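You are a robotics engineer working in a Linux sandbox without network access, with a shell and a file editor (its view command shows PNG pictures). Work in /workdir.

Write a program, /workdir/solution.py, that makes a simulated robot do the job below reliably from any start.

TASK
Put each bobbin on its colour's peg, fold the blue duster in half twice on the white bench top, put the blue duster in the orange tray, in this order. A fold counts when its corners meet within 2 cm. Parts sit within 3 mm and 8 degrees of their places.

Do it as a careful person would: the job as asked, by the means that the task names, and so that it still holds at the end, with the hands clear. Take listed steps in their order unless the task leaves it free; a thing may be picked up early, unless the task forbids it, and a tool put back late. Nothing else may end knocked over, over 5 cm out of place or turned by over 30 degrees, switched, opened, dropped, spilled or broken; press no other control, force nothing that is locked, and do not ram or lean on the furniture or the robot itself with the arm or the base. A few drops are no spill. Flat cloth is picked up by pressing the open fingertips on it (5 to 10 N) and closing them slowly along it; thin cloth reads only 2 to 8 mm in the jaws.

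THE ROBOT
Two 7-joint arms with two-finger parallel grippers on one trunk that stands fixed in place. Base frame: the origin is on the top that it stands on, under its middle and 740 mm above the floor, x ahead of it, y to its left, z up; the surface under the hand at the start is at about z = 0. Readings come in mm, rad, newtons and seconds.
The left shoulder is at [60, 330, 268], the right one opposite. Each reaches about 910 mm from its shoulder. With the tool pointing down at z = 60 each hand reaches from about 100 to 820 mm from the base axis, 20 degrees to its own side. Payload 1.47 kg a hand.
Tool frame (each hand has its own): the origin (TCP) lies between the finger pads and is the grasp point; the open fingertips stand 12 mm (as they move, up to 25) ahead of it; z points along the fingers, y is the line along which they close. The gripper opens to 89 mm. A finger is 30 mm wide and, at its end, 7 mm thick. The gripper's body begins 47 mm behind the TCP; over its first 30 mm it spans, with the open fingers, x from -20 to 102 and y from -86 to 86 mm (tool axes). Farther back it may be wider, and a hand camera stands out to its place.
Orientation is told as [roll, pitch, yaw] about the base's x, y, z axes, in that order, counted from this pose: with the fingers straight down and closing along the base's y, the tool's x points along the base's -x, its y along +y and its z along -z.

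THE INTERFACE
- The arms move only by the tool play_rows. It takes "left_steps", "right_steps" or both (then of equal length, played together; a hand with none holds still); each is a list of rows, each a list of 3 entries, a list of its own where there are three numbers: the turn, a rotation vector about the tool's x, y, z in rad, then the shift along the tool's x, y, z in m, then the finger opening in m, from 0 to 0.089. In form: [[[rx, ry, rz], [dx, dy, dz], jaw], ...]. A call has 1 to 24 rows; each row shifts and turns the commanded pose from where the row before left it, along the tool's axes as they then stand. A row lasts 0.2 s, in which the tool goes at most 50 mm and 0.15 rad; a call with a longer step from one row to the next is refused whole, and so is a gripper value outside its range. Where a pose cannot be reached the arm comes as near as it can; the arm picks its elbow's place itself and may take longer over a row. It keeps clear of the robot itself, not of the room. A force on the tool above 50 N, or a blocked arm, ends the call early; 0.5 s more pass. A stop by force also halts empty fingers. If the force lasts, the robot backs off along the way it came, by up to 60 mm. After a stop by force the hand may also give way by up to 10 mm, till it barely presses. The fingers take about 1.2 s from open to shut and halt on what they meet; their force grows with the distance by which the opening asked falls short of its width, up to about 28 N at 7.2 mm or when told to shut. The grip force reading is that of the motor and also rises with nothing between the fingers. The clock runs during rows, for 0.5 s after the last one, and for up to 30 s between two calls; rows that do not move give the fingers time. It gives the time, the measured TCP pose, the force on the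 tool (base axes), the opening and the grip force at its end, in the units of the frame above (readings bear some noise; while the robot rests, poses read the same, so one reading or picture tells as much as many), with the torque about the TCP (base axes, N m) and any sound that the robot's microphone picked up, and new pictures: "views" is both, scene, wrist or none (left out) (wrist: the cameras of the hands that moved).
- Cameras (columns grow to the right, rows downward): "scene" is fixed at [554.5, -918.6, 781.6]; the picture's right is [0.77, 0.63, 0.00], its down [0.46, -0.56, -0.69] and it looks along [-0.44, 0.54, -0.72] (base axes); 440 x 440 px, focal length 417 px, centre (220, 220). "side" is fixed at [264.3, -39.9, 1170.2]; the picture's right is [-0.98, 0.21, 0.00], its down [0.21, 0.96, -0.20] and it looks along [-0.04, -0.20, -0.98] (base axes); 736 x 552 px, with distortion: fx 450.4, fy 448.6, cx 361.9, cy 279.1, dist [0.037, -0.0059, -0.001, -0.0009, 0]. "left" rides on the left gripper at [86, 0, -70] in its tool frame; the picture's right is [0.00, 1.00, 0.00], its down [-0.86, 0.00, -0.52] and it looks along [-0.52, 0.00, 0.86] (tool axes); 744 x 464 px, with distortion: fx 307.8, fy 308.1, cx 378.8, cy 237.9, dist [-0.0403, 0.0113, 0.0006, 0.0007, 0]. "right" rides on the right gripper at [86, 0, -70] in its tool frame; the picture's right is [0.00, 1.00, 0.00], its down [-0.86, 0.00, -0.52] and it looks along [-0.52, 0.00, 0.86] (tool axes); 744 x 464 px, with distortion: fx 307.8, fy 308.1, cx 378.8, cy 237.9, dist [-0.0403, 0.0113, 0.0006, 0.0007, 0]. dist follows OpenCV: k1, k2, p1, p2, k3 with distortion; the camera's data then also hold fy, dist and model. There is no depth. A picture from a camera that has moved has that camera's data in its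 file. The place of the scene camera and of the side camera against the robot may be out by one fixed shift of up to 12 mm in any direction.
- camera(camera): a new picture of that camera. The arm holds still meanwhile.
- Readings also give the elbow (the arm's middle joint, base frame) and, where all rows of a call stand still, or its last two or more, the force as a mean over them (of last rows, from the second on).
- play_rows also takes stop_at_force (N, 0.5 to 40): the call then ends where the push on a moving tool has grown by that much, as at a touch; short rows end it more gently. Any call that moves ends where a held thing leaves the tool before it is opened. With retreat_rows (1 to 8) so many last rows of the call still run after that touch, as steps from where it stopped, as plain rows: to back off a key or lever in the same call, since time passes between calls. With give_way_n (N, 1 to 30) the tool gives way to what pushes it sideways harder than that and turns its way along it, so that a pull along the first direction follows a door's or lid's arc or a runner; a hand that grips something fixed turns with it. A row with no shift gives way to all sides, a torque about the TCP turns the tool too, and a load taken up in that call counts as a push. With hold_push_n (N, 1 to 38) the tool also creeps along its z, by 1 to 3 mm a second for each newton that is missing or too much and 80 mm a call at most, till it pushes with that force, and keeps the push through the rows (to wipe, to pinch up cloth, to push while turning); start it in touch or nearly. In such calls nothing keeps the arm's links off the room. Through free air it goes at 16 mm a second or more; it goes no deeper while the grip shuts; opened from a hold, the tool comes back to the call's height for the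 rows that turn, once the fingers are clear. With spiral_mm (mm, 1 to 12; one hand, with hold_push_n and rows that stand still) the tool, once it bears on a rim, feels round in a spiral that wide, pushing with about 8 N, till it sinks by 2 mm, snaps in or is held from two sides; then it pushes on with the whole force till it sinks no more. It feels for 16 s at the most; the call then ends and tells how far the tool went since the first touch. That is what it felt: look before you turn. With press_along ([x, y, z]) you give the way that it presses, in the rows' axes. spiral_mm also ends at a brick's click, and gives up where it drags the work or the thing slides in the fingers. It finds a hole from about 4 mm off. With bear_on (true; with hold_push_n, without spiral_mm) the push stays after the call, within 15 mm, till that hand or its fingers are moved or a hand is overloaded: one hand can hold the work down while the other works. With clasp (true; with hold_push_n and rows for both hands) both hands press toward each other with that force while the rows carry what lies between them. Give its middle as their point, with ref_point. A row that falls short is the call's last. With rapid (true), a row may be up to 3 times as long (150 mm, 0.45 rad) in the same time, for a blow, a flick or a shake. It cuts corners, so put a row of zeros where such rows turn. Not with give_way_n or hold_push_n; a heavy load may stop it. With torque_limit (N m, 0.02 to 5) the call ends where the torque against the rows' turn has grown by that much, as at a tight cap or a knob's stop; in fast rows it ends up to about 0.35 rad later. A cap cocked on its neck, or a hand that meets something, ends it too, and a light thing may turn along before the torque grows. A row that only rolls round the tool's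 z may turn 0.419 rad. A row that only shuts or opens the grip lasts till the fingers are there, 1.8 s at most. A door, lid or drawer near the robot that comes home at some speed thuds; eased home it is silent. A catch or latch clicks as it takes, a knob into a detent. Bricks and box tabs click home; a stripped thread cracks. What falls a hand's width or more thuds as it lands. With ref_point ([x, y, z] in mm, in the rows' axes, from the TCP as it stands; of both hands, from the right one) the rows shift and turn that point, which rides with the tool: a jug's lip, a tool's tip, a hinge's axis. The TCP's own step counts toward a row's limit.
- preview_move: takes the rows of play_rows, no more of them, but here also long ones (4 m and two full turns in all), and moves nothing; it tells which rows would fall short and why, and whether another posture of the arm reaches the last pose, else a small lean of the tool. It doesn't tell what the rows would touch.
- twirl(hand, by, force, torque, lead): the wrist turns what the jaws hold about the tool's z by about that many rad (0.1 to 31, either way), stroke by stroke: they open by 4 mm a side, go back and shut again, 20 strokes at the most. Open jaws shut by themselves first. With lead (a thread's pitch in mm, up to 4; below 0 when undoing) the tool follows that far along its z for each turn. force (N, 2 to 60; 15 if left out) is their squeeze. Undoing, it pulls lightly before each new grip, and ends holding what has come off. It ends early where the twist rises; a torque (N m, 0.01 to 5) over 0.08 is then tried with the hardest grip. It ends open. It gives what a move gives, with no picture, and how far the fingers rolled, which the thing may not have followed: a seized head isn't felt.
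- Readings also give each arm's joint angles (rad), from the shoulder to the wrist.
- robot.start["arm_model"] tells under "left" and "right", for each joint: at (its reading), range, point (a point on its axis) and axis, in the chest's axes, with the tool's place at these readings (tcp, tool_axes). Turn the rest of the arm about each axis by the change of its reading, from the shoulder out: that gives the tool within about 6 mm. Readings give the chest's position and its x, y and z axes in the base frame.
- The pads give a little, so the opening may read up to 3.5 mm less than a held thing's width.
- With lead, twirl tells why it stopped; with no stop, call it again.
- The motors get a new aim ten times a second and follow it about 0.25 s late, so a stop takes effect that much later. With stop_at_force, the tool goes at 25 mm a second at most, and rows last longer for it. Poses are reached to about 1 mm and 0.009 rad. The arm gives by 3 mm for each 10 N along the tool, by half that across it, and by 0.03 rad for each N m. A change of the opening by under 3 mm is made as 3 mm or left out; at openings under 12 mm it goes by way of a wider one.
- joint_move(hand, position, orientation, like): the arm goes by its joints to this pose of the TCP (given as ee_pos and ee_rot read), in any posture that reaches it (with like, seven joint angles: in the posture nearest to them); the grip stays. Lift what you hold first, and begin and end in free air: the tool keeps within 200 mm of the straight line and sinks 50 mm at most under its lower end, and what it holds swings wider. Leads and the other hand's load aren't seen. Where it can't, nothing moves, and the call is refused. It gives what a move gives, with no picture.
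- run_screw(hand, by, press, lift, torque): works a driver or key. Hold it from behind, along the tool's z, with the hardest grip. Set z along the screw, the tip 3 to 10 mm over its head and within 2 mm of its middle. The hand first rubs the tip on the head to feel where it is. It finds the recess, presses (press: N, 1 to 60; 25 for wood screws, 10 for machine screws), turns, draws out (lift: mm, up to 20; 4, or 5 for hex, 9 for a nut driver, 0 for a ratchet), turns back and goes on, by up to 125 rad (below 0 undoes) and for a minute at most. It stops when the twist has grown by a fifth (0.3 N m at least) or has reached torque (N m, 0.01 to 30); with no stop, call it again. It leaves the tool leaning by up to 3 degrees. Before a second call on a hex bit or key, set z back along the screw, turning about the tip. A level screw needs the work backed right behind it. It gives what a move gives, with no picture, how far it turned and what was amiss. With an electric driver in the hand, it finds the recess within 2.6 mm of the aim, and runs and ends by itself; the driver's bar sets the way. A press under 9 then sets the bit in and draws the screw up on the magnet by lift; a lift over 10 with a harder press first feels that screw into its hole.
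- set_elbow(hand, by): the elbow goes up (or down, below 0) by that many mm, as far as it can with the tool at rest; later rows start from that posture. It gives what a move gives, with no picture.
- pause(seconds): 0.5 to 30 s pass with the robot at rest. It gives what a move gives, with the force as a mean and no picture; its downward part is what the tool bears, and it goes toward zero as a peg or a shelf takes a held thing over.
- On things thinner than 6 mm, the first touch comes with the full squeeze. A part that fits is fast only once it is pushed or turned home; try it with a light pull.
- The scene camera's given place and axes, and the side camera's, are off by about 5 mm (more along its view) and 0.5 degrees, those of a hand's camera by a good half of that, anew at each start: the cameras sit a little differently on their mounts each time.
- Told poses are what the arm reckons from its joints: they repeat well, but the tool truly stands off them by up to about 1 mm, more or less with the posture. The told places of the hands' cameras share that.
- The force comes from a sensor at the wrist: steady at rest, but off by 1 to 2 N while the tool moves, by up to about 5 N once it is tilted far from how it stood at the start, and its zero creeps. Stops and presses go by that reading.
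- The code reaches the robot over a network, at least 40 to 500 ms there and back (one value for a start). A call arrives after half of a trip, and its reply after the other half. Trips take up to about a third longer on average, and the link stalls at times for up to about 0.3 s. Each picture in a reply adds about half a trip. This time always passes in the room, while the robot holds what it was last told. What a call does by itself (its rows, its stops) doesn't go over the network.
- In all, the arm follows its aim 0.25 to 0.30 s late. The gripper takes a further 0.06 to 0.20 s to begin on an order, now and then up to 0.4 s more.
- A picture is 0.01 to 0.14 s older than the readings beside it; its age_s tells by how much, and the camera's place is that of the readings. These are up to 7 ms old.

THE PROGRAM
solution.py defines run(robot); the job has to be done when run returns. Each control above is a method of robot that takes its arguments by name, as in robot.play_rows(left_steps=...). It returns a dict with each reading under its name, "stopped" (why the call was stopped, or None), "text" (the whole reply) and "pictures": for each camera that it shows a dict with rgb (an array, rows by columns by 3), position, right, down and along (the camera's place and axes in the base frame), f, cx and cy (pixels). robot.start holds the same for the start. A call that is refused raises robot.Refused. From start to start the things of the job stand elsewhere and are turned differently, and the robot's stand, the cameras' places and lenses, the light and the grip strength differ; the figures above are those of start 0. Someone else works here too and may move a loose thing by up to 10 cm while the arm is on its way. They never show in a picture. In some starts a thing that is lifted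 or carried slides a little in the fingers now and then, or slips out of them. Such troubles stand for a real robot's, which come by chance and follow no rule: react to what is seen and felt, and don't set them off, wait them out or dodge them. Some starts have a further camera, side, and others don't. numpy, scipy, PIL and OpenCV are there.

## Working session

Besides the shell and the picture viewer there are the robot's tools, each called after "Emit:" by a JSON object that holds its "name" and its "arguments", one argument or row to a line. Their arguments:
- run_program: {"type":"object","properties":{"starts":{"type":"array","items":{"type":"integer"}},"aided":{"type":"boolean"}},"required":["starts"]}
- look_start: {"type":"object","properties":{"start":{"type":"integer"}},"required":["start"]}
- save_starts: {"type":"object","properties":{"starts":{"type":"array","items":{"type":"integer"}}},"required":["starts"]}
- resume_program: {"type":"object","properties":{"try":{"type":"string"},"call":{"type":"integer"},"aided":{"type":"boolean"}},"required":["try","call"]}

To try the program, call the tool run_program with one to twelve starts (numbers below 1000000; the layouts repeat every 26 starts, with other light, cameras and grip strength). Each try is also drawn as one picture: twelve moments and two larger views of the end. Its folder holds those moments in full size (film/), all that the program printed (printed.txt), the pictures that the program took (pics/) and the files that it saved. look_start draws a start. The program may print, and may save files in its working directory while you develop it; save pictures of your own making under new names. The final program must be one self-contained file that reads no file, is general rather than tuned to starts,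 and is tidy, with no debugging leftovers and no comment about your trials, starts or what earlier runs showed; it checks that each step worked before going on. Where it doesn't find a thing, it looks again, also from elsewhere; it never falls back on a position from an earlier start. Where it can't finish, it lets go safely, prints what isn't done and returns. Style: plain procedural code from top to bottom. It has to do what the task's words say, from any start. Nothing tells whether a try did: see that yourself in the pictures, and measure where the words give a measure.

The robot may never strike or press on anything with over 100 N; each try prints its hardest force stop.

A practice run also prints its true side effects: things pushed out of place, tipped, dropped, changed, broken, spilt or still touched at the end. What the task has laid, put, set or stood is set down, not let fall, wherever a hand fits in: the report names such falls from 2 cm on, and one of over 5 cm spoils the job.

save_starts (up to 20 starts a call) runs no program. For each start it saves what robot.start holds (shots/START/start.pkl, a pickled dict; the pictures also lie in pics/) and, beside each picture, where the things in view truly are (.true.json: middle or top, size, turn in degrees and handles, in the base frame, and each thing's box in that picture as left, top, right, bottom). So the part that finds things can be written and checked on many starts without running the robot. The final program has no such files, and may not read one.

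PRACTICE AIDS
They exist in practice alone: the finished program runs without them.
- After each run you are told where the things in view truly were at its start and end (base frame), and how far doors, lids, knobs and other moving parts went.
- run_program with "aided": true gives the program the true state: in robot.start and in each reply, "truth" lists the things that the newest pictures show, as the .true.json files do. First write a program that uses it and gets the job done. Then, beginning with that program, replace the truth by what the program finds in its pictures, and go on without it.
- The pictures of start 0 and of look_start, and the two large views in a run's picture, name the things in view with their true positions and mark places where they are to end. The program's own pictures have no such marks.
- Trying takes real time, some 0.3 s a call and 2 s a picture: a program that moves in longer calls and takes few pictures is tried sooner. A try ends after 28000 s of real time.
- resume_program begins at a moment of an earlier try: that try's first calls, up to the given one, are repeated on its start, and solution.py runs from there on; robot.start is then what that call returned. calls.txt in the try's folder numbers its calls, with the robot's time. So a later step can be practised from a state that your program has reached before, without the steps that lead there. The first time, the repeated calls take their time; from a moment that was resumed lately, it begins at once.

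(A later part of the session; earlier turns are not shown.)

```bash
cd /workdir && python3 dev/rel.py 050 | cut -c1-240 | head -80; cat src/90_main.py; wc -l src/*.py
```

```text
F1 050_145  l: bite(16,3,16)/2.0 up(23,3,5) low r: bite(6,-2,7)/1.6 up(-8,15,9) low
F1 050_145  l: bite(10,11,15)/2.0 up(16,15,3) low(25,15,1) r: bite(14,12,16)/2.0 up(21,14,9) low(20,20,1)
F2 050_145 bite (11,14,4) (15,11,8) 2.4 held (5,-14,17) (11,-20,23) up (11,-14,6) (18,-16,9) low (15,-30,9) (13,-36,0)
F1 050_152  l: bite(12,12,16)/2.0 up(13,6,8) low r: bite(15,12,16)/2.0 up(9,6,9) low
F1 050_152  l: bite(10,1,8)/2.5 up(9,6,16) low r: bite(12,14,14)/2.0 up(14,14,11) low
F1 050_152  l: bite(2,13,7)/2.0 up(4,14,22) low(6,7,9) r: bite(7,14,10)/1.5 up(9,15,12) low(13,16,1)
F2 050_152 bite (16,11,12) (17,7,17) 2.8 held (14,-17,28) (17,-5,30) up (22,-17,16) (27,-12,3) low (12,-28,11) (16,-29,1)
F1 050_158  l: bite(11,13,16)/2.0 up(20,16,4) low(15,23,1) r: bite(11,10,12)/2.3 up(17,15,15) low(33,21,5)
F2 050_158 bite (17,13,13) (19,4,18) 2.6 held (16,-20,28) (19,-3,31) up (18,-21,30) (28,-10,17) low (8,-23,5) (18,-28,4)
F1 050_160  l: bite(7,12,9)/1.6 up(12,13,7) low(16,15,1) r: bite(11,12,11)/1.6 up(13,15,8) low(18,12,1)
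F2 050_160 bite (13,13,12) (15,15,12) 2.9 held (13,-10,25) (14,-19,27) up (20,-14,5) (23,-17,7) low (21,-24,1) (16,-28,3)
F1 050_160  l: bite(9,13,14)/1.9 up(13,14,3) low(20,16,1) r: bite(10,15,13)/1.6 up(17,17,9) low(17,17,1)
F2 050_160 bite (18,12,11) (21,14,12) 2.9 held (12,-13,24) (15,-24,27) up (25,-10,1) (26,-18,5) low (13,-21,-23) (23,-22,-8)
F1 050_161  l: bite(13,10,16)/2.0 up(6,8,19) low r: bite(10,1,10)/2.4 up(9,1,14) low
F1 050_161  l: bite(8,4,9)/1.6 up(-20,7,9) low r: bite(13,12,15)/2.0 up(13,10,5) low
F1 050_161  l: bite(2,16,9)/2.0 up(9,14,17) low r: bite(10,3,11)/2.4 up(11,-1,15) low
F1 050_161  l: bite(-1,11,7)/1.2 up(-22,15,30) low r: bite(11,12,14)/2.0 up(19,11,21) low
F1 050_163  l: bite(12,12,14)/2.0 up(19,14,12) low(18,14,11) r: bite(10,14,13)/2.0 up(16,15,8) low(28,13,12)
F2 050_163 bite (18,7,17) (18,13,14) 2.8 held (17,-4,30) (19,-18,31) up (29,-4,-4) (28,-13,-4) low (18,-25,-2) (4,-28,8)
F1 050_164  l: bite(8,16,12)/1.6 up(12,17,10) low(9,13,9) r: bite(8,15,11)/1.6 up(12,17,5) low(15,12,3)
F2 050_164 bite (15,12,11) (19,10,17) 2.7 held (14,-17,27) (18,-8,30) up (24,-20,4) (30,-12,6) low (18,-27,3) (15,-32,5)
F1 050_165  l: bite(14,14,16)/2.1 up(16,13,5) low r: bite(-4,-3,-6)/2.3 up(-13,-3,5) low
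F1 050_165  l: bite(-3,14,3)/1.6 up(6,15,3) low(14,18,2) r: bite(14,16,17)/2.1 up(20,20,4) low(24,18,1)
F2 050_165 bite (13,12,10) (18,14,13) 2.8 held (11,-10,24) (15,-19,28) up (20,-12,8) (23,-17,8) low (25,-18,1) (22,-19,3)
F1 050_166  l: bite(4,22,7)/2.0 up(10,19,20) low(8,13,12) r: bite(9,12,11)/1.7 up(14,17,10) low(12,10,1)
F2 050_166 bite (15,10,9) (18,9,13) 2.7 held (11,-19,25) (13,-12,27) up (17,-18,4) (22,-14,4) low (18,-12,1) (19,-20,2)
F1 050_168  l: bite(12,16,18)/2.1 up(9,19,11) low r: bite(17,7,18)/2.1 up(10,9,9) low
F1 050_168  l: bite(2,14,9)/2.1 up(7,15,10) low r: bite(10,15,12)/2.1 up(6,20,7) low
F1 050_168  l: bite(12,16,18)/2.1 up(20,20,10) low(18,18,7) r: bite(17,7,18)/2.1 up(22,13,10) low(25,15,1)
F2 050_168 bite (14,14,11) (17,14,15) 2.9 held (14,-19,26) (16,-12,28) up (21,-18,5) (25,-16,4) low (15,-32,8) (17,-34,1)
F1 050_170  l: bite(12,15,17)/2.0 up(20,16,15) low(16,8,10) r: bite(14,10,16)/2.0 up(21,9,14) low(20,16,1)
F2 050_170 bite (15,13,12) (16,12,14) 3.2 held (14,-17,27) (15,-9,27) up (21,-15,8) (23,-15,6) low (16,-26,11) (17,-30,1)
F1 050_174  l: bite(13,13,17)/1.9 up(19,15,14) low(20,15,1) r: bite(16,9,18)/1.9 up(24,15,9) low(22,13,1)
F2 050_174 bite (14,13,11) (15,11,14) 2.8 held (14,-17,27) (15,-9,27) up (21,-16,20) (25,-14,5) low (22,-17,1) (25,-20,4)
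F1 050_174  l: bite(6,13,11)/1.9 up(11,16,9) low(9,18,9) r: bite(9,15,12)/1.6 up(12,17,3) low(23,15,3)
F2 050_174 bite (16,14,13) (19,7,18) 2.8 held (16,-19,28) (19,-5,31) up (24,-21,0) (30,-9,2) low (9,-31,3) (19,-29,3)


# ---------------------------------------------------------------- the job

def begin(robot):
    now.clear()
    now.update({"robot": robot, "reading": robot.start, "front": 500.0, "seated": [], "failed": [], "missed": [],
                "tray": vec(300, 200, 0)})
    read_arm_model(robot.start)
    for hand in HANDS:
        now[hand + " jaw"], now[hand + " turn"], now[hand + " camera"] = min(gap_of(hand), OPEN), np.zeros(3), np.zeros(6)


def let_go_safely():
    for hand in HANDS:
        if holds_bobbin(hand):
            go(hand, at(place_of(hand), 22), step=4.0, stop_at_force=4)
            release_bobbin(hand, 70.0)
    if "holder" in now:
        put_down()


def run(robot):
    begin(robot)
    try:
        put_bobbins(survey())
        keep('bobbins')
        fold_duster()
        print("Done: the bobbins are on their pegs, and the duster lies in the tray, folded twice.")
    except (GiveUp, robot.Refused) as reason:
        trace("GAVE UP", reason)
        undone = [f"the {colour} bobbin on its peg" for colour in COLOURS if colour not in now["seated"]]
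        print(f"Stopped, as {reason}. Not done:", ", ".join(undone + ["the duster folded twice and in the tray"]))
        let_go_safely()
   87 src/00_head.py
  233 src/10_arm.py
  308 src/20_see.py
  426 src/30_bobbins.py
  121 src/40_cloth_see.py
  347 src/50_cloth.py
  320 src/60_fold.py
   34 src/90_main.py
 1876 total
```

```bash
cd /workdir && cat src/60_fold.py
```

```text
# ---------------------------------------------------------------- folding

def within(tip, back, aside):
    """The point so far behind a corner, and so far in from the duster's side."""
    return tip + (-back, aside * np.sign(now["duster y"] - tip[1]))


def look_by_edge(hand):
    """A view from a hand; if its camera has not been measured, the bench's edge puts it right."""
    view = look(hand)
    if not now[hand + " camera"].any() and view["place"][0] < now["edge"]:
        error = see_front(view) - now["edge"]
        view["place"][0] -= error if abs(error) < 10 else 0
    return view


def ends_seen(tips, reach):
    """The corner that each hand's camera sees near its tip, or None if one is missing. Notes whether one is curled."""
    corners = {}
    for hand, tip in tips.items():
        duster = see_duster(look_by_edge(hand))
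        corners[hand] = duster and square_corner(duster, tip, np.sign(tip - (now["edge"] - 130, now["duster y"])), reach)
    trace("ends", now["edge"], corners)
    cloth_log("ends")
    if not all(corners.values()):
        return None
    now["curled"] = any(short > CURLED for _, short in corners.values())
    return {hand: tip for hand, (tip, _) in corners.items()}


def on_bench(tips):
    """Whether the corners end short of the edge, so that none can be hanging over it."""
    return all(tip[0] < now["edge"] - 3 for tip in tips.values())


def pressing(hand, tip, z):
    """The pose of the nearly shut fingers over the cloth just behind a front corner."""
    return at(within(tip, 42, 20), z + FINGER_REACH), pointing(180 + 90 * side_of(hand)), 12.0


def slide(tips, goals):
    """Presses on front corners and slides them to their goals. Gives where they are then seen, or None."""
    move({hand: [pressing(hand, tip, 26)] for hand, tip in tips.items()}, 20.0)
    move({hand: [pressing(hand, tip, -3)] for hand, tip in tips.items()}, 5.0, stop_at_force=2)
    move({hand: [(None, None, None)] for hand in tips}, least=3, hold_push_n=3)
    move({hand: [pressing(hand, goal, grip_of(hand)[2])] for hand, goal in goals.items()}, 6.0, hold_push_n=3)
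    move({hand: [pressing(hand, goal, z) for z in (26, 90)] for hand, goal in goals.items()}, 20.0)
    return ends_seen(goals, 40)


def bring_to_edge(tips):
    """Slides front corners out over the edge, anew if one droops there. Gives where they are, or None; notes whether they lie well."""
    move({hand: [(None, None, 12.0)] for hand in tips})
    if not all(travel(hand, *pressing(hand, tips[hand], 90)[:2]) for hand in HANDS[::-1] if hand in tips):
        return None
    tips = ends_seen(tips, 40)
    for jut in JUTS:
        for _ in range(2):
            if tips and not on_bench(tips):
                tips = slide(tips, {hand: tip - (45, 0) for hand, tip in tips.items()})
        if not tips or not on_bench(tips):
            break
        ends, curled = np.array(list(tips.values())), now["curled"]
        y, half = ends[:, 1].mean(), norm(ends[0] - ends[-1]) / 2
        tips = slide(tips, {hand: vec(now["edge"] + jut, y + side_of(hand) * half) for hand in tips})
        trace("jut", jut, tips and [tip[0] - now["edge"] for tip in tips.values()])
        level = tips and all(tip[0] > now["edge"] + jut - 8.5 for tip in tips.values())
        if level or (tips and jut == JUTS[-1]):
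            now["bite"], now["well taken"] = jut - 3, level and not curled
            return {hand: vec(now["edge"] + jut, tip[1]) for hand, tip in tips.items()}
    return None


def on_lower_finger(point, axes, jaw):
    """The tool's pose and opening that put the end of the lower finger's pad at a point."""
    reach = FINGER_REACH - 13 * (jaw / OPEN) ** 2.6
    return point - reach * axes[:, 2] + jaw / 2 * np.sign(axes[2, 1]) * axes[:, 1], axes, jaw


def scooping_way(hand, tip):
    """How a hand brings a finger up under a corner that juts out, close by the edge, and shuts on it; or None."""
    x, y = within(tip, now["bite"], ASIDE)
    for slant in (10, 25, 35, 45):
        yaw, bow = 180 + (90 + slant) * side_of(hand), -BOW * side_of(hand)
        axes, face = pointing(yaw, 0, bow), now["edge"] + 3 + 15 * np.sin(np.radians(slant))
        way = [on_lower_finger(vec(*point), axes, jaw) for *point, jaw in (
            (face + 32, y, 40, 76), (face + 32, y, -32, 76), (face, y, -32, 76), (face, y, 7, 76),
            (x, y, 7, 76), (x, y, 7, 50), (x, y, 7, 25), (x, y, 7, 0), (x, y, 7, 0))]
        if posture(hand, way[1][0] + (12, 0, 0), axes) is not None:
            now[hand + " turn"] = vec(yaw, bow, 0)
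            return way
    return None


def scoop(tips):
    """Brings front corners to the edge and takes them by their faces. Tells whether all are held."""
    tips = bring_to_edge(tips)
    if not tips:
        return False
    ways = {hand: scooping_way(hand, tip) for hand, tip in tips.items()}
    move({hand: [(None, None, 76.0)] for hand in ways})
    if not all(way and travel(hand, *way[0][:2], lowest=60) for hand, way in ways.items()):
        return False
    if move({hand: way[1:5] for hand, way in ways.items()}, stop_at_force=6):
        return False
    move({hand: way[5:] for hand, way in ways.items()}, least=3)
    cloth_log("scooped")
    return all(holds_cloth(hand) for hand in ways)


def lift_hem(swing):
    """Lifts the held corners and swings the fingers down. Gives half the distance of the hands, or None."""
    held = carry({hand: [shifted(hand, -15, 0, 110) + (0, 0, 0, 0, 0, swing)] for hand in HANDS}, 20.0)
    return (grip_of("left") - grip_of("right"))[1] / 2 if held else None


def slip_out(hands):
    """Lifts the upper fingers, and draws the lower ones out from under what they hold, rising so as not to drag what lies below."""
    for out in (0, 36):
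        ways = {}
        for hand in hands:
            axes = axes_of(hand)
            end = place_of(hand) - on_lower_finger(np.zeros(3), axes, now[hand + " jaw"])[0]
            ways[hand] = [on_lower_finger(end - at(out * unit(axes[:2, 2]), -out / 2), axes, 30.0)]
        move(ways, least=5)
    carry({hand: [shifted(hand, z=25), shifted(hand, 0, 90 * side_of(hand), 100)] for hand in hands})
    cloth_log("left")


def lay_on(places, way, turns):
    """Brings the held corners down on their places, coming along a way and turning the hands. Tells whether they were still held."""
    held = carry({hand: [(*(places[hand] - short * way), z, *(turns[hand] + share * (grip_of(hand)[3:] - turns[hand])))
                         for short, z, share in ((50, 55, 0.4), (14, 26, 0), (0, 14, 0))] for hand in HANDS}, 10.0)
    cloth_log("placed")
    return held


def carry_hem(stations, y, half, step):
    """Takes the held hem through stations: how far behind the edge it is, and how high."""
    return carry({hand: [(now["edge"] - back, y + side_of(hand) * half, z, *grip_of(hand)[3:]) for back, z in stations]
                  for hand in HANDS}, step)


def front_corners(duster):
    """The ends of the duster's front side, for the left and the right hand."""
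    return dict(zip(HANDS, quadrangle_of(duster)))


def lies_open(duster):
    """Whether a whole side of the duster lies toward the front, with a square corner at each end and room to press on it."""
    tips = front_corners(duster)
    for hand, tip in tips.items():
        corner, finger = square_corner(duster, tip, vec(1, side_of(hand)), 25), tip - (42, 0)
        trace("open", hand, duster["area"] / DUSTER ** 2, tip, corner)
        if not corner or corner[1] > BLUNT + 3 or norm(finger - foot(hand)) < 220 or on_holder(finger, 40):
            return False
    return duster["area"] > 0.45 * DUSTER ** 2 and (tips["left"] - tips["right"])[1] > DUSTER - 50


def fold_first(duster):
    """Hangs the duster from its front corners, draws it in over the edge, and lays these corners on the free ones.

    If a corner is not as it should be, they are laid down short, for the free ones to be taken next. Tells whether it folded.
    """
    if not scoop(front_corners(duster)):
        return False
    clean, hang = now["well taken"] and all(gap_of(hand) < ONE_LAYER for hand in HANDS), DUSTER - now["bite"]
    half = lift_hem(BOW)
    y = now["duster y"] = min(beside_tray(0), -210)
    if not half or not carry_hem([(-45, hang + 30)], y, half - 2, 25.0):
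        return False
    now["robot"].pause(seconds=2.0)
    cloth_log("hangs")
    draws = [[(120, 230), (235, height), (245, 165), (180, 150), (128, 100)] for height in (244, 260, 280)]
    for stations in [[(-55, hang - 120)] + draws[0]] + draws[1:]:
        if not carry_hem(stations, y, half - 2, 17.0):
            return False
        tips = ends_seen({hand: vec(now["edge"] - 35, y + side_of(hand) * DUSTER / 2) for hand in HANDS}, 80)
        if not tips or on_bench(tips):
            break
    span = norm(tips["left"] - tips["right"]) if tips and on_bench(tips) and not now["curled"] else 0
    clean = clean and span > DUSTER - 25 and abs(span - 2 * (half + ASIDE)) < 22
    trace("clean", clean, span, 2 * (half + ASIDE))
    y = (tips["left"][1] + tips["right"][1]) / 2 if clean else y
    places = {hand: vec(tips[hand][0] - now["bite"] - 2 if clean else now["edge"] - 170, y + side_of(hand) * (half - 1)) for hand in HANDS}
    held = lay_on(places, vec(1, 0), {hand: grip_of(hand)[3:] * (1, 1, 0) for hand in HANDS})
    slip_out(HANDS)
    return held and clean


def take_left_side(duster):
    """The right hand takes the two left corners, and the left hand the fold's end behind them. Gives how much this tucks, or None."""
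    front_left, _, _, back_left = quadrangle_of(duster)
    nearer = max(min(now["tray"][1] - TRAY_HALF - 70, -30) - front_left[1], 0)
    if not scoop({"right": front_left}) or not ONE_LAYER < gap_of("right") < 6 or not carry({"right": [shifted("right", 0, nearer, 6)]}, 8.0):
        return None
    now["left turn"], end = vec(0, 0, 0), {"left": back_left + (now["edge"] + now["bite"] - front_left[0], nearer)}
    for jaw in END_JAWS:
        go("left", jaw=jaw)
        end = end and travel("left", at(end["left"] + (10, 0), HOVER), pointing(0)) and ends_seen(end, 60)
        spots = {tuck: end["left"] + (13, jaw / 2 - tuck) for tuck in jaw + vec(-5, 8, 20)} if end else {}
        tuck = next((tuck for tuck in spots if finger_space(spots[tuck], vec(0, -1), jaw)), None)
        if tuck and pinch("left", spots[tuck], vec(0, -1), 0, jaw, 8.0, jaw / 2):
            return tuck
    return None


def unroll_tuck(stroke):
    """Opens the left hand and strokes out the tuck that its pinch has made, while the right hand still holds the corners."""
    go("left", jaw=25.0, least=5)
    go("left", place_of("left") + at(stroke, 4), step=8.0)
    carry({"left": [shifted("left", z=25), shifted("left", 0, 60, 45), shifted("left", 0, 200, 80)]})


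def lies_flush(duster, tip, ahead):
    """Whether the upper layers end at the tip of the lower corners: none lies beyond it, and the fold is half a side away."""
    forward, inward = ((duster["outline"] - tip) @ np.column_stack([ahead, across(ahead)])).T
    beyond, width = max(forward[inward < 45].max(initial=0), -inward[forward > -45].min(initial=0)), inward[forward > -45].max(initial=0)
    trace("flush", beyond, width)
    return beyond < 15 and abs(width - DUSTER / 2) < 12


def fold_second(duster):
    """Lifts the left side of the halved duster, which draws the rest near, and turns it over. Tells whether it folded."""
    tuck = take_left_side(duster)
    if not tuck:
        return False
    top = min(now["tray"][1] - TRAY_HALF + 5, 10)
    left, right = grip_of("left"), grip_of("right")
    span, x = right[0] - left[0], np.clip(front_corners(duster)["right"][0] - now["bite"], now["edge"] - 75, now["edge"] - 52)
    path = (((right[1] + top) / 2, 100, right[3:]), (top, 225, (150, 15, -35)), (top - 12, 160, (180, 0, -45)),
            (top - 56, 135, (210, -15, -35)), (top - 110, 98, (240, -30, -20)))
    if not carry({"left": [(x - span, y + (tuck - ASIDE) * share, z, 0) for (y, z, _), share in zip(path, (-0.7, 0, 0, 0.6, 1))],
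                  "right": [(x, y, z, *turn) for y, z, turn in path]}, 16.0):
        return False
    now["duster y"] = top - 120
    tips = ends_seen({"left": vec(x - span, top - 230), "right": vec(x + now["bite"], top - 230)}, 80)
    if not tips:
        return False
    ahead = unit(tips["right"] - tips["left"])
    place = tips["right"] - (now["bite"] - 1) * ahead + (ASIDE + 1) * across(ahead)
    held = lay_on({"left": place - (span - 1) * ahead + (tuck - ASIDE) * across(ahead), "right": place}, -across(ahead),
                  {"left": vec(heading(ahead), 0, 0), "right": vec(275, -BOW, 0)})
    unroll_tuck(-(tuck + 18) * across(ahead))
    slip_out(["right"])
    return held and lies_flush(find_duster(), tips["right"], ahead)


def lay_in_tray(duster):
    """Takes the folded duster by its front corners, sets its back down at the tray's back and lays it forward."""
    front_left, front_right, back_right, back_left = quadrangle_of(duster)
    if not scoop(front_corners(duster)) or not (3 < gap_of("left") < 10 and THREE_LAYERS < gap_of("right") < 10):
        return
    half, depth = lift_hem(30), (front_left + front_right - back_left - back_right)[0] / 2 - now["bite"]
    if not half or not all(carry_hem([(60, depth + 70)], y, half, 25.0) for y in (now["duster y"], now["tray"][1])):
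        return
    for hand in HANDS:
        now["reading"] = now["robot"].set_elbow(hand=hand, by=100)
    for ahead, z in ((70, depth + 70), (10, depth + 60)):
        x, y = max(now["tray"][0] - TRAY_HALF + 30, 150), now["tray"][1]
        if not carry_hem([(now["edge"] - x - ahead, z)], y, half, 20.0):
            return
        tray = see_tray([look(hand) for hand in HANDS])
        now["tray"] = now["tray"] if tray is None else tray
    cloth_log("over tray")
    x, y = max(now["tray"][0] - TRAY_HALF + 30, 150), now["tray"][1]
    now["duster y"], reach = y, now["tray"][0] + TRAY_HALF - 54 - x
    carry({hand: [(x + 10, y + side_of(hand) * half, depth + 60, *grip_of(hand)[3:])]
           + [(x + reach * cosine, y + side_of(hand) * half, TRAY_FLOOR + 10 + (depth - 15) * sine, *grip_of(hand)[3:5], 20 + 10 * sine)
              for cosine, sine in map(toward, (85, 65, 45, 25, 10, 0))] for hand in HANDS}, 12.0)
    cloth_log("in tray")
    slip_out(HANDS)


def is_folded(duster, folds):
    """Whether the duster has the outline that so many folds give it."""
    corners = quadrangle_of(duster)
    sides = np.linalg.norm(corners - np.roll(corners, -1, axis=0), axis=1)
    fill = duster["area"] / cv2.contourArea(corners.astype(np.float32))
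    excess = sides - DUSTER / vec(folds, 2, folds, 2)
    trace("outline", folds, corners.round().tolist(), excess, fill)
    low, high = ((-15, -21, -15, -21), (23, 9, 33, 9)) if folds == 1 else (-32, 24)
    return np.all((excess > low) & (excess < high)) and abs(fill - 1.05) < 0.12


def beyond_tray(duster):
    """How far each point of the duster's outline lies outside the tray."""
    return np.abs((duster["outline"] - now["tray"][:2]) @ plane_turn(now["tray"][2])).max(axis=1) - TRAY_HALF


def fold_duster():
    """Looks at the duster and takes the next step, until it lies in the tray folded twice; a spoilt fold is done afresh."""
    find_tray()
    now["duster y"], folds, tries = now["tray"][1] - 350, 0, 0
    for _ in range(ROUNDS):
        duster = find_duster()
        if folds and not (is_folded(duster, folds) and now["well taken"]):
            folds, tries = 0, TRIES
        keep(f"folds{folds}_{_}")
        if folds == 2:
            find_tray()
            if beyond_tray(duster).max() < 6:
                return
        if duster["middle"][1] > now["tray"][1] - TRAY_HALF:
            fetch(duster)
            folds, tries = 0, TRIES
        elif tries >= TRIES or (folds == 0 and not lies_open(duster)) or (folds == 2 and beyond_tray(duster).min() < -20):
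            spread(duster)
            folds, tries = 0, 0
        elif folds == 2:
            lay_in_tray(duster)
            tries += 1
        elif fold_second(duster) if folds else fold_first(duster):
            folds, tries = folds + 1, 0
        else:
            tries += 1
        put_down()
    raise GiveUp("the duster is not folded and in the tray")
```

```bash
cd /workdir && cat src/50_cloth.py; cat src/00_head.py
```

```text
# ---------------------------------------------------------------- handling cloth

def view_from_above(hand, y):
    """A view of the bench's front part, left and right of y; None if the hand cannot get there."""
    rise(hand, 110)
    y = np.clip(y, foot(hand)[1] - 480, foot(hand)[1] + 480)
    for back, height, pitch in ((70, 350, -2), (50, 350, 0), (110, 290, 8)):
        if travel(hand, vec(now["front"] - back, y, height), pointing(180, pitch)):
            return look(hand)
    return None


def find_tray():
    for hand, y in (("left", now["tray"][1]), ("left", 400), ("left", 0), ("right", 100)):
        park(other_hand(hand))
        view = view_from_above(hand, y)
        tray = view and see_tray([view])
        if tray is not None:
            now["tray"] = tray
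            return
    raise GiveUp("the tray is not in sight")


def find_duster():
    """Looks at all of the duster from above, with the left hand if it is thought to be in the tray."""
    hand = "left" if now["duster y"] > now["tray"][1] - TRAY_HALF else "right"
    park(other_hand(hand))
    go(hand, jaw=OPEN)
    best = None
    for y in (None, None, -500, -150, 200, None):
        view = view_from_above(hand, now["duster y"] if y is None else y)
        duster = view and see_duster(view)
        if duster and (best is None or duster["area"] > 0.9 * best["area"]):
            best, now["duster y"], now["edge"] = duster, duster["middle"][1], see_front(view)
            if duster["area"] > 12000 and duster["hidden"].mean() < 0.03 and abs(now["duster y"] - place_of(hand)[1]) < 170:
                break
    if best is None:
        raise GiveUp("the duster is not in sight")
    if hand == "left":
        park(hand)
    cloth_log("survey", best)
    return best


def holds_cloth(hand):
    return now[hand + " jaw"] == 0 and gap_of(hand) > 0.5


def grip_of(hand):
    """Where the fingertips are; then the hand's yaw, how far it bows aside, and how far its fingers are swung to the front."""
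    return vec(*(place_of(hand) + FINGER_REACH * axes_of(hand)[:, 2]), *now[hand + " turn"])


def carry_pose(hand, grip):
    """The tool pose for a grip, tilted as far as the arm needs."""
    radial = grip[:2] - foot(hand)
    yaw = heading(radial) + 180 + np.clip(grip[3] - heading(radial) - 180, -165, 165)
    wanted = spin(vec(0, -1, 0), np.radians(grip[5])) @ pointing(yaw, 0, grip[4])
    tilts = (0, -10, 10, -20, 20, -30, 30, -40, 40, 50, 60, 70)
    for margin, tilt in (*itertools.product((-5,) if grip[4] and grip[2] < 70 else (28, 10, -100), tilts), (0, 0)):
        axes = spin(at(-across(unit(radial)), 0), np.radians(tilt)) @ wanted
        place = grip[:3] - FINGER_REACH * axes[:, 2]
        joints = posture(hand, place, axes, margin=margin)
        if joints is not None and (margin < 28 or unfolded(joints)):
            break
    return place, axes, None


def carry(paths, step=30.0, **options):
    """Takes one hand or both through their grips; upright where these give a yaw only. Tells whether the cloth is still held."""
    paths = {hand: np.array([grip_of(hand)] + [(*grip, 0, 0)[:6] for grip in path]) for hand, path in paths.items()}
    lengths = np.max([np.linalg.norm(np.diff(path[:, :3], axis=0), axis=1) for path in paths.values()], axis=0)
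    stopped = move({hand: [carry_pose(hand, grip) for a, b, length in zip(path, path[1:], lengths)
                           for grip in np.linspace(a, b, int(length / 90) + 2)[1:]] for hand, path in paths.items()}, step, **options)
    for hand, path in paths.items():
        now[hand + " turn"] = path[-1, 3:]
    return all(holds_cloth(hand) for hand in paths) and (not stopped or "stop_at_force" in options)


def shifted(hand, x=0.0, y=0.0, z=0.0):
    return grip_of(hand) + (x, y, z, 0, 0, 0)


def let_go(hands):
    move({hand: [(None, None, PINCH_JAW)] for hand in hands}, least=8)
    move({hand: [(place_of(hand) + 30 * UP, None, None)] for hand in hands}, 12.0)
    carry({hand: [shifted(hand, z=70)[:4]] for hand in hands})


def off_holder(x, y):
    """The nearest place, to the left or ahead, at which the fingers can come down beside the holder."""
    places = (vec(x, y) + distance * way for distance in itertools.count(0, 5) for way in (vec(0, 1), vec(0.5, 0.5), vec(0.4, 0)))
    return next(xy for xy in places if not on_holder(xy, 48) and norm(xy - foot("right")) > 125)


def put_down():
    """Lowers whatever cloth is still held to the bench, and opens both hands."""
    holding = [hand for hand in HANDS if holds_cloth(hand)]
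    for hand in HANDS:
        if hand not in holding:
            go(hand, jaw=OPEN)
            park(hand)
    if holding:
        grips = {hand: grip_of(hand) for hand in holding}
        middle = np.mean([grip[1] for grip in grips.values()])
        shift = np.clip(middle, now["tray"][1] - 520, now["tray"][1] - 300) - middle
        if max(grip[2] for grip in grips.values()) > 45:
            carry({hand: [(*off_holder(now["front"] - 170, y + shift), level, yaw) for level in (max(z / 2, 25), 25)]
                   for hand, (_, y, z, yaw, *_) in grips.items()})
        let_go(holding)


def finger_space(xy, inward, jaw, margin=4):
    """Whether open fingers round a point stay on the bench, off the holder and off the tray's rim."""
    fingers = xy + np.array([s * inward + t * across(inward) for s in np.linspace(-1, 1, 4) * (jaw / 2 + 8) for t in (-15, 0, 15)])
    beyond = np.abs((fingers - now["tray"][:2]) @ plane_turn(now["tray"][2])) - (TRAY_HALF - 15)
    off_tray = np.linalg.norm(np.maximum(beyond, 0), axis=1).min() > 24 + margin or beyond.max() < -8
    return xy[0] < now["front"] - 8 - margin and not on_holder(fingers, 2 + margin).any() and off_tray


def over(xy, z, axes):
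    """The tool's place at a height, with the lowest part of its fingertips above a point."""
    return at(xy - FINGER_REACH * axes[:2, 2] + 11 * np.clip(axes[2, 0] / 0.15, -1, 1) * axes[:2, 0], z)


def pinch_plans(hand, xy, inward, jaw):
    """The ways (yaw, pitch, hover posture) in which a hand can pinch at a point, closing along a direction; upright ones first."""
    outward = heading(xy - foot(hand)) + 180
    turns = sorted((wrap(heading(inward) + side - outward) for side in (90, -90)), key=abs)
    for pitch, turn in itertools.product((0, -9, 9, -18, 18), turns):
        if abs(turn) < 155 and finger_space(xy, inward, jaw):
            axes = pointing(outward + turn, pitch)
            joints = hover_posture(hand, over(xy, 20, axes), axes)
            if joints is not None:
                yield outward + turn, pitch, joints


def close_look(hand, xy, plan):
    """Hovers over a point with the fingers ready, and gives the duster as seen from there; or None."""
    rise(hand, 110)
    go(hand, jaw=PINCH_JAW)
    now[hand + " turn"], axes = vec(plan[0], 0, 0), pointing(*plan[:2])
    return see_duster(look(hand)) if travel(hand, over(xy, HOVER, axes), axes, plan[2], HOVER - 10) else None


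def pinch(hand, xy, inward, pitch, jaw, lift=20.0, follow=0.0):
    """Presses the open fingertips on the cloth, unless one lands on something higher, closes them and lifts a little. Tells whether it is held."""
    now[hand + " turn"][0] += wrap(2 * (heading(inward) + 90 - grip_of(hand)[3])) / 2
    axes = pointing(grip_of(hand)[3], pitch)
    go(hand, over(xy, 80, axes), axes, jaw)
    go(hand, over(xy, 58, axes), axes, stop_at_force=5)
    go(hand, over(xy, 10, axes), axes, step=5.0, stop_at_force=3)
    trace("touched", hand, place_of(hand), inward, pitch)
    if place_of(hand)[2] > FINGER_REACH + 15:
        rise(hand, HOVER)
        return False
    press = {"hold_push_n": 7, "press_along": (axes.T @ -UP).tolist()}
    go(hand, least=2, **press)
    go(hand, place_of(hand) + at(follow * inward, 0), jaw=0.0, least=10, **press)
    go(hand, place_of(hand) + lift * UP, step=9.0)
    cloth_log("pinched " + hand)
    if not holds_cloth(hand):
        let_go([hand])
    return holds_cloth(hand)


def corner_near(duster, xy, reach):
    corners = [corner for corner in (duster["corners"] if duster else []) if norm(corner["tip"] - xy) < reach]
    return max(corners, key=lambda corner: corner["score"] - norm(corner["tip"] - xy) / 60, default=None)


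def pinch_point(corner):
    """Where to pinch a corner along its middle line, so that the outer finger comes down just beyond its tip."""
    return corner["tip"] + (PINCH_JAW / 2 - 8) * corner["inward"]


def corner_plan(hand, corner):
    return next(pinch_plans(hand, pinch_point(corner), corner["inward"], PINCH_JAW), None)


def pinch_corner(hand, corner, plan, lift=20.0):
    """Looks closely at a corner and pinches it. Tells whether it is held."""
    duster = close_look(hand, pinch_point(corner), plan)
    seen = corner_near(duster, corner["tip"], 45 if corner["score"] > 0.3 else 25)
    trace("corner", hand, corner["tip"], corner["score"], seen and (seen["tip"], seen["score"]))
    if seen is None and duster:
        nearest = (min(duster[part], key=lambda point: norm(point - corner["tip"]), default=(np.inf, 0)) for part in ("outline", "inner"))
        seen = next(({**corner, "tip": point} for point in nearest if norm(point - corner["tip"]) < 25), None)
    if seen is None or not finger_space(pinch_point(seen), seen["inward"], PINCH_JAW, -2):
        return False
    return pinch(hand, pinch_point(seen), seen["inward"], plan[1], PINCH_JAW, lift)


def pinch_best(hand, corners, merit):
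    """Pinches the best corner within reach, passing over places where that has failed. Tells whether it is held."""
    def worth(corner):
        return merit(corner) - 0.5 * sum(norm(corner["tip"] - tip) < 30 for tip in now["missed"])

    for corner in sorted(corners, key=worth, reverse=True):
        plan = corner_plan(hand, corner)
        if plan:
            now["missed"] = [] if pinch_corner(hand, corner, plan) else now["missed"] + [corner["tip"]]
            return holds_cloth(hand)
    return False


# ---------------------------------------------------------------- spreading

def pointedness(duster, corner):
    """How far a corner stands out of the duster, from 0 to 1."""
    return 1 - np.sum(np.linalg.norm(duster["inner"] - corner["tip"], axis=1) < 50) * 1.5 ** 2 / (np.pi * 50 ** 2 / 2)


def draw_out():
    """Hangs the duster from the right hand and lays it down drawn out, so that a corner trails. Tells whether it is still held."""
    first = min(now["tray"][1] - TRAY_HALF - 40, 150)
    lanes = (now["front"] - back for back in range(150, 80, -5))
    x = next((x for x in lanes if not on_holder(grid((x, first - 560), (x + 1, first), 20.0), 50).any()), now["front"] - 80)
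    top, y = np.sqrt(2) * DUSTER - 5, grip_of("right")[1]
    if not carry({"right": [(x, y, 330, 180), (x, (y + first) / 2, top, 180), (x, first, top, 180)]}, 40.0):
        return False
    now["reading"] = now["robot"].pause(seconds=1.0)
    cloth_log("hanging")
    path = ((15, top - 35), (190, top - 150), (520, 60), (570, 25), (535, 22))
    return carry({"right": [(x, first - ahead, z, 180) for ahead, z in path]})


def trailing_corners(hand, y, way):
    """The corners that the free hand sees lying farthest along a way, and how far the duster reaches from the other hand."""
    view = view_from_above(hand, y)
    duster, grip = view and see_duster(view), grip_of(other_hand(hand))[:2]
    if not duster:
        return [], 0.0
    cloth_log("trailing", duster)
    end = {"tip": duster["outline"][(duster["outline"] @ way).argmax()], "inward": -way, "score": -1.0}
    corners = [corner for corner in duster["corners"] + [end] if (end["tip"] - corner["tip"]) @ way < 90 and norm(corner["tip"] - grip) > 170]
    return corners, np.linalg.norm(duster["outline"] - grip, axis=1).max()


def take_trailing_corner(hand, y, way, thickest):
    """With the free hand, pinches the corner that lies farthest along a way; a thicker grip is tried anew. Tells whether both hold."""
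    for last in (False, False, True):
        if pinch_best(hand, trailing_corners(hand, y, way)[0], lambda corner: corner["score"] + corner["tip"] @ way / 80):
            if last or gap_of(hand) < thickest:
                break
            let_go([hand])
    return all(holds_cloth(hand) for hand in HANDS)


def middle_of(duster):
    """The duster's middle, as a poor kind of corner."""
    return {"tip": duster["middle"], "inward": vec(0, 1), "score": -2.0}


def fetch(duster):
    """With the left hand, lifts the duster out of the tray or over it."""
    if pinch_best("left", [middle_of(duster)] + duster["corners"], lambda corner: -corner["score"]):
        now["duster y"], yaw = now["tray"][1] - 330, grip_of("left")[3]
        carry({"left": [shifted("left", z=330), (now["front"] - 120, now["duster y"], 350, yaw)]})


def draw_out_fully(duster):
    """Draws the duster out, and again by what trails, till it is as long as from corner to corner. Tells whether it is held."""
    ends = [{"tip": tip, "inward": unit(duster["middle"] - tip), "score": -1.0} for tip in quadrangle_of(duster)]
    corners, way = duster["corners"] + ends + [middle_of(duster)], vec(0, -1)
    for last in (False, False, False, True):
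        def merit(corner):
            return pointedness(duster, corner) * (way[1] < 0) + 0.3 * corner["score"] + corner["tip"] @ way / 400

        if not pinch_best("right", corners, merit) or not draw_out():
            return False
        way = vec(0, 1)
        corners, length = trailing_corners("left", grip_of("right")[1] + 400, way)
        trace("drawn length", length)
        if last or length > DUSTER + 10:
            return True
        let_go(["right"])
        park("left")


def beside_tray(half):
    """The y of the middle of a place beside the tray and clear of the holder, for hands so far to each side of it."""
    for gap in range(63, 5, -8):
        y = now["tray"][1] - TRAY_HALF - gap - max(half + 16, DUSTER / 2 + 4)
        if not on_holder(grid((now["front"] - 250, y - DUSTER / 2 - 4), (now["front"], y), 10.0)).any():
            break
    return y


def abreast(y, back, z, half, yaws):
    """Grips for both hands, to each side of a y, so far back from the bench's front edge."""
    places = {hand: (now["front"] - back, y + side_of(hand) * half) for hand in HANDS}
    return {hand: vec(*(off_holder(*xy) if z < 105 else xy), z, yaws[hand]) for hand, xy in places.items()}


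def carry_both(stations, step=30.0, **options):
    return carry({hand: [station[hand] for station in stations] for hand in HANDS}, step, **options)


def hang_taut(longest):
    """Lifts the duster between the hands and draws it taut. Gives half their distance and their yaws; None if it is lost."""
    span = (grip_of("left") - grip_of("right"))[:2]
    yaws = {hand: grip_of(hand)[3] + 90 - heading(span) for hand in HANDS}
    lifted = {hand: shifted(hand, z=100) for hand in HANDS}
    half = min(norm(span), longest) / 2 - 5
    if not carry_both([lifted, abreast(beside_tray(half), 60, DUSTER, half, yaws)], 35.0):
        return None
    middle = (grip_of("left") + grip_of("right")) / 2
    apart = {hand: vec(middle[0], middle[1] + side_of(hand) * longest / 2, *grip_of(hand)[2:]) for hand in HANDS}
    if not carry_both([apart], 2.5, stop_at_force=4):
        return None
    half = (grip_of("left") - grip_of("right"))[1] / 2 - 5 * bool(now["reading"]["stopped"])
    trace("stretched", half, now["reading"]["stopped"] is not None, now["reading"]["left_contact_force"], now["reading"]["right_contact_force"])
    cloth_log("taut")
    return half, yaws


def lay_slantwise(half, yaws):
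    """Lays down a duster that hangs from opposite corners, with the other two toward the front."""
    depth = min(DUSTER ** 2 / (2 * half + 55), DUSTER - 45)
    path = ((10, depth + 30, 0), (25, depth + 10, 0), (90, depth - 35, 0), (235, max(depth - 200, 80), 0), (245, 70, 0), (235, 22, 10))
    return carry_both([abreast(beside_tray(half), back, z, half - slack, yaws) for back, z, slack in path], 22.0)


def spread_out(half, yaws):
    """Draws the hanging duster over the bench's front edge, which smooths it, until its front part lies flat."""
    y = now["duster y"] = beside_tray(0)
    if carry_both([abreast(y, -35, DUSTER, half, yaws)], 20.0):
        now["reading"] = now["robot"].pause(seconds=1.5)
        path = ((-35, 305), (0, 300), (125, 265), (242, 170), (275, 100), (280, 25))
        carry_both([abreast(y, back, z, half, yaws) for back, z in path], 20.0)
        cloth_log("spread")


def spread(duster):
    """Gets two neighbouring corners into the hands, as what trails when the duster is laid down is a corner, and lays it out."""
    if not draw_out_fully(duster) or not take_trailing_corner("left", grip_of("right")[1] + 400, vec(0, 1), OPEN):
        return
    hung = hang_taut(np.sqrt(2) * DUSTER - 55)
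    if not hung or not lay_slantwise(*hung):
        return
    let_go(["right"])
    hung = take_trailing_corner("right", grip_of("left")[1] - 250, vec(1, 0), 3.5) and hang_taut(DUSTER - 30)
    if hung:
        spread_out(*hung)
"""Bobbins onto their pegs, then the duster is spread, folded twice and laid in the tray.

Lengths are in mm and angles in degrees, in the base frame, unless a name says otherwise.
"""
import itertools

import cv2
import numpy as np
from scipy import ndimage
from scipy.optimize import least_squares, linear_sum_assignment
from scipy.spatial.transform import Rotation

HANDS = ("left", "right")
DOWN = np.diag([-1.0, 1.0, -1.0])
UP = np.array([0.0, 0.0, 1.0])
OPEN = 89.0

COLOURS = ("red", "yellow", "green", "blue", "white", "black")
HUES = {"red": (0, 17), "copper": (-37, 14), "yellow": (-80, 17), "green": (-141, 22), "blue": (122, 24)}
BOBBIN_RADIUS, BOBBIN_HEIGHT, BORE_RADIUS, WINDING_RADIUS = 20.5, 46.0, 5.0, 18.0
PLATE_TOP, PEG_TOP, DISC_RADIUS = 10.0, 48.0, 28.0
PEG_GRID = np.array([(u, v) for v in (-34.0, 34.0) for u in (-68.0, 0.0, 68.0)])
PLATE_HALF = np.array([104.0, 70.0])
GRIP_HEIGHT, SKIM, HOVER = 43.0, 10.0, 118.0
BENCH_DEPTH = 680.0
MAP_CORNER, MAP_CELL = np.array([-250.0, -950.0]), 5.0
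TRAY_HALF, TRAY_FLOOR, TRAY_RIM = 136.0, 4.0, 28.0
DUSTER = 384.0
FINGER_REACH, PINCH_JAW = 25.0, 60.0
JUTS, ASIDE, BOW = (22.0, 14.0, 24.0), 17.0, 45.0
END_JAWS = (42.0, 58.0)
BLUNT, CURLED, ONE_LAYER, THREE_LAYERS = 18.0, 14.0, 2.35, 3.9
ROUNDS, TRIES = 30, 3

now = {}


class GiveUp(Exception):
    """A step cannot be finished."""


# ---------------------------------------------------------------- geometry

def vec(*values):
    return np.array(values, float)


def at(xy, z):
    return vec(xy[0], xy[1], z)


def norm(v):
    return float(np.linalg.norm(v))


def unit(v):
    return v / max(norm(v), 1e-9)


def heading(v):
    return float(np.degrees(np.arctan2(v[1], v[0])))


def toward(angle):
    return vec(np.cos(np.radians(angle)), np.sin(np.radians(angle)))


def across(v):
    return vec(-v[1], v[0])


def wrap(angle):
    return (angle + 180.0) % 360.0 - 180.0


def plane_turn(angle):
    return np.array([toward(angle), toward(angle + 90.0)]).T


def pointing(yaw, pitch=0.0, roll=0.0):
    """Tool axes; with a positive pitch the fingers lean toward the camera's side and lift it."""
    return Rotation.from_euler("xyz", [roll, pitch, yaw], degrees=True).as_matrix() @ DOWN


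def turn_between(a, b):
    return Rotation.from_matrix(a.T @ b).as_rotvec()
```

```bash
cd /workdir && cat src/40_cloth_see.py; cat dev/e10.py; grep -A12 CRASH runs/050_start166/log.txt | tail -14 | cut -c1-200; ls runs | tail -14
```

```text
# ---------------------------------------------------------------- duster and tray in pictures

def disc(diameter):
    return cv2.getStructuringElement(cv2.MORPH_ELLIPSE, (int(diameter) | 1,) * 2)


def see_duster(view, level=3.0, cell=1.5):
    """The duster's outline (counter-clockwise, a point every 1.5 mm), stripes and corners; None if it is not seen."""
    xy = grid((20, -950), (now["front"] + 120, 750), cell)
    colours, seen = sample(view, xy, level)
    red, green, blue = np.moveaxis(np.log(np.maximum(balanced(view, colours), 0.02)), -1, 0)
    tint, chill = (cv2.GaussianBlur(blue - other, (0, 0), 0.7) for other in (red, green))
    eye, free = view["place"], seen.copy()
    for height in (PLATE_TOP, PLATE_TOP + BOBBIN_HEIGHT):
        scale = (eye[2] - level) / (eye[2] - height)
        free &= np.linalg.norm(xy - eye[:2] - scale * (peg_of("blue") - eye[:2]), axis=2) > DISC_RADIUS * scale + 2
    dark = cv2.morphologyEx((free & (tint > 0.26) & (chill > 0.12)).astype(np.uint8), cv2.MORPH_OPEN, disc(2))
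    distance = np.minimum(cv2.distanceTransform(1 - dark, cv2.DIST_L2, 3), 1000) * cell
    bench = seen & (distance > 15) & (distance < 45) & (green > -0.6) & (np.abs(tint) < 0.15)
    if not bench.any():
        return None
    pale = free & (distance < 13) & (tint > np.median(tint[bench]) + 0.1) & (chill > np.median(chill[bench]) + 0.055)
    mask = cv2.morphologyEx(cv2.morphologyEx(dark | pale, cv2.MORPH_OPEN, disc(2)), cv2.MORPH_CLOSE, disc(8 / cell))
    contour = max(cv2.findContours(mask, cv2.RETR_EXTERNAL, cv2.CHAIN_APPROX_NONE)[0], key=cv2.contourArea, default=None)
    if contour is None or cv2.contourArea(contour) * cell ** 2 < 1500:
        return None
    cells = contour[::1 if cv2.contourArea(contour[..., ::-1].copy(), True) > 0 else -1, 0, ::-1]
    points = ndimage.gaussian_filter1d(xy[tuple(cells.T)], 0.8, axis=0, mode="wrap")
    lengths = np.concatenate([[0], np.cumsum(np.linalg.norm(np.diff(points, axis=0), axis=1))])
    stations = np.arange(0, lengths[-1], 1.5)
    outline = np.column_stack([np.interp(stations, lengths, c) for c in points.T])
    hidden = cv2.dilate((~seen).astype(np.uint8), disc(10 / cell))[tuple(cells.T)]
    slopes = (cv2.Sobel(tint, cv2.CV_32F, 0, 1) + 1j * cv2.Sobel(tint, cv2.CV_32F, 1, 0)) ** 2
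    inner = cv2.erode(mask, disc(8 / cell)) > 0
    duster = {"outline": outline, "hidden": np.interp(stations, lengths, hidden) > 0,
              "inner": xy[inner], "slopes": slopes[inner], "area": cv2.contourArea(outline.astype(np.float32))}
    duster["middle"] = duster["inner"].mean(axis=0) if inner.any() else outline.mean(axis=0)
    duster["corners"] = sorted(find_corners(duster), key=lambda corner: -corner["score"])
    return duster


def edge_from(points):
    """Fits the edge along points that lead away from a corner: a point on it, and its direction."""
    middle = points.mean(axis=0)
    direction = np.linalg.svd(points - middle)[2][0]
    return middle, direction * np.sign(direction @ (points[-1] - points[0]))


def find_corners(duster):
    """The outline's points; a point scores near 1 if it is sharp, square and in line with the stripes, as a true corner is."""
    outline = duster["outline"]
    before, after = outline - np.roll(outline, 10, axis=0), np.roll(outline, -10, axis=0) - outline
    bends = wrap(np.degrees(np.arctan2(after[:, 1], after[:, 0]) - np.arctan2(before[:, 1], before[:, 0])))
    for i in np.flatnonzero((bends > 40) & (bends == ndimage.maximum_filter1d(bends, 21, mode="wrap"))):
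        if duster["hidden"].take(np.arange(i - 14, i + 15), mode="wrap").any():
            continue
        middles, edges = zip(*(edge_from(outline.take(i + way * np.arange(3, 19), axis=0, mode="wrap")) for way in (1, -1)))
        opening = wrap(heading(edges[1]) - heading(edges[0]))
        tip = outline[i]
        if 30 < opening < 150:
            tip = middles[0] + edges[0] * np.linalg.solve(np.column_stack([edges[0], -edges[1]]), middles[1] - middles[0])[0]
        blunt = norm(tip - outline[i])
        slopes = duster["slopes"][np.linalg.norm(duster["inner"] - outline[i], axis=1) < 42]
        stripes = np.degrees(np.angle(slopes.sum())) / 2
        askew = np.mean([abs(wrap(4 * (heading(edge) - stripes))) / 4 for edge in edges])
        score = np.exp(-((opening - 90) / 25) ** 2 - (askew / 16) ** 2 - (max(blunt - 2.5, 0) / 2.5) ** 2)
        yield {"tip": tip if blunt < 6 else outline[i], "score": float(score),
               "inward": unit(unit(after[i]) - unit(before[i])) if score < 0.2 else unit(edges[0] + edges[1])}


def square_corner(duster, near, outward, reach):
    """The tip of a corner near a place that points a way (x, y), and how far it falls short of where its hems cross; or None."""
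    outline = duster["outline"]
    found = np.flatnonzero((np.linalg.norm(outline - near, axis=1) < reach) & ~duster["hidden"])
    if not len(found):
        return None
    apex = found[(outline[found] @ outward).argmax()]
    slopes = duster["slopes"][np.linalg.norm(duster["inner"] - outline[apex], axis=1) < 70]
    frame = plane_turn(wrap(2 * np.degrees(np.angle(slopes.sum()))) / 4) * outward
    local = (outline.take(apex + np.arange(-45, 46), axis=0, mode="wrap") - outline[apex]) @ frame
    hems = [local[(local[:, 1 - k] < -10) & (local[:, 1 - k] > -50) & (local[:, k] > local[:, 1 - k]), k] for k in (0, 1)]
    if min(map(len, hems)) < 8:
        return outline[apex], np.inf
    crossing, diagonal = outline[apex] + frame @ np.array([np.median(hem) for hem in hems]), unit(frame.sum(axis=1))
    short = (crossing - outline[apex]) @ diagonal
    return crossing - short / 2 * diagonal if abs(short) < BLUNT else outline[apex], short


def quadrangle_of(duster):
    """The four corners of a squarish outline: front left, front right, back right, back left."""
    facing = wrap(4 * cv2.minAreaRect(duster["outline"].astype(np.float32))[2]) / 4
    return np.array([duster["outline"][(duster["outline"] @ toward(facing + turn)).argmax()] for turn in (45, -45, -135, 135)])


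def see_front(view):
    """The x of the bench's very edge."""
    xy = grid((now["front"] - 25, view["place"][1] - 300), (now["front"] + 30, view["place"][1] + 300), 1.0)
    colours, seen = sample(view, xy, 0)
    shades = balanced(view, colours)
    drop = -np.diff(shades[:, seen.all(axis=0) & is_bare(shades[:8]).all(axis=0)].sum(axis=(1, 2)))
    weights = np.maximum(drop - drop.max() / 2, 1e-6)
    return float(weights @ (xy[1:, 0, 0] - 0.5) / weights.sum())


def see_tray(views):
    """The tray's middle and turn, if the pictures show all its sides; else None."""
    xy = grid((-50, -600), (now["front"] + 150, 800), 3.0)
    orange = np.zeros(xy.shape[:2], np.uint8)
    for view in views:
        colours, seen = sample(view, xy, TRAY_RIM)
        orange |= colour_fit(balanced(view, colours), "copper") * seen > 0.4
    orange[on_holder(xy, 40)] = 0
    _, labels, stats, _ = cv2.connectedComponentsWithStats(cv2.morphologyEx(orange, cv2.MORPH_OPEN, disc(2)))
    points = xy[(labels > 0) & (stats[labels, cv2.CC_STAT_AREA] > 300)]
    if not len(points):
        return None
    middle, size, turn = cv2.minAreaRect(points.astype(np.float32))
    trace("tray", middle, size, turn)
    return vec(*middle, wrap(4 * turn) / 4) if np.all(np.abs(np.array(size) - 2 * TRAY_HALF) < 25) else None
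BUDGET = 3500
class TimeUp(Exception): pass
_keep = keep
def keep(tag):
    _keep(tag)
    if _time.time() - _T0 > BUDGET - 300 * tag.startswith("folds0") and not tag.startswith("folds2") or _time.time() - _T0 > BUDGET + 300: raise TimeUp()
_is_folded = is_folded
def is_folded(duster, folds):
    ok = _is_folded(duster, folds)
    if _TRUTH: trace("VERDICT", folds, ok, "pic", _PIC[0], "tray" if beyond_tray(duster).max() < 20 else "bench", spread_true())
    return ok
_run = run
@guard
def run(robot):
    try:
        _run(robot)
        if _TRUTH: trace("END", spread_true())
        while AGAIN and _time.time() - _T0 < BUDGET - 1100 and len(now["seated"]) == 6:
            fetch(find_duster()); put_down(); fold_duster()
            if _TRUTH: trace("END", spread_true())
    except TimeUp:
        trace("TIME UP")
AGAIN = True
[1391|2831|c785] CRASH Traceback (most recent call last):
  File "solution.py", line 1944, in run
    f(robot)
    ~^^^^^^^
  File "solution.py", line 1976, in run
    fetch(find_duster()); put_down(); fold_duster()
                                      ~~~~~~~~~~~^^
  File "solution.py", line 1842, in fold_duster
    raise GiveUp("the duster is not folded and in the tray")
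<run_path>.GiveUp: the duster is not folded and in the tray

049_start154
049_start155
050_start145
050_start152
050_start158
050_start160
050_start161
050_start163
050_start164
050_start165
050_start166
050_start168
050_start170
050_start174
```

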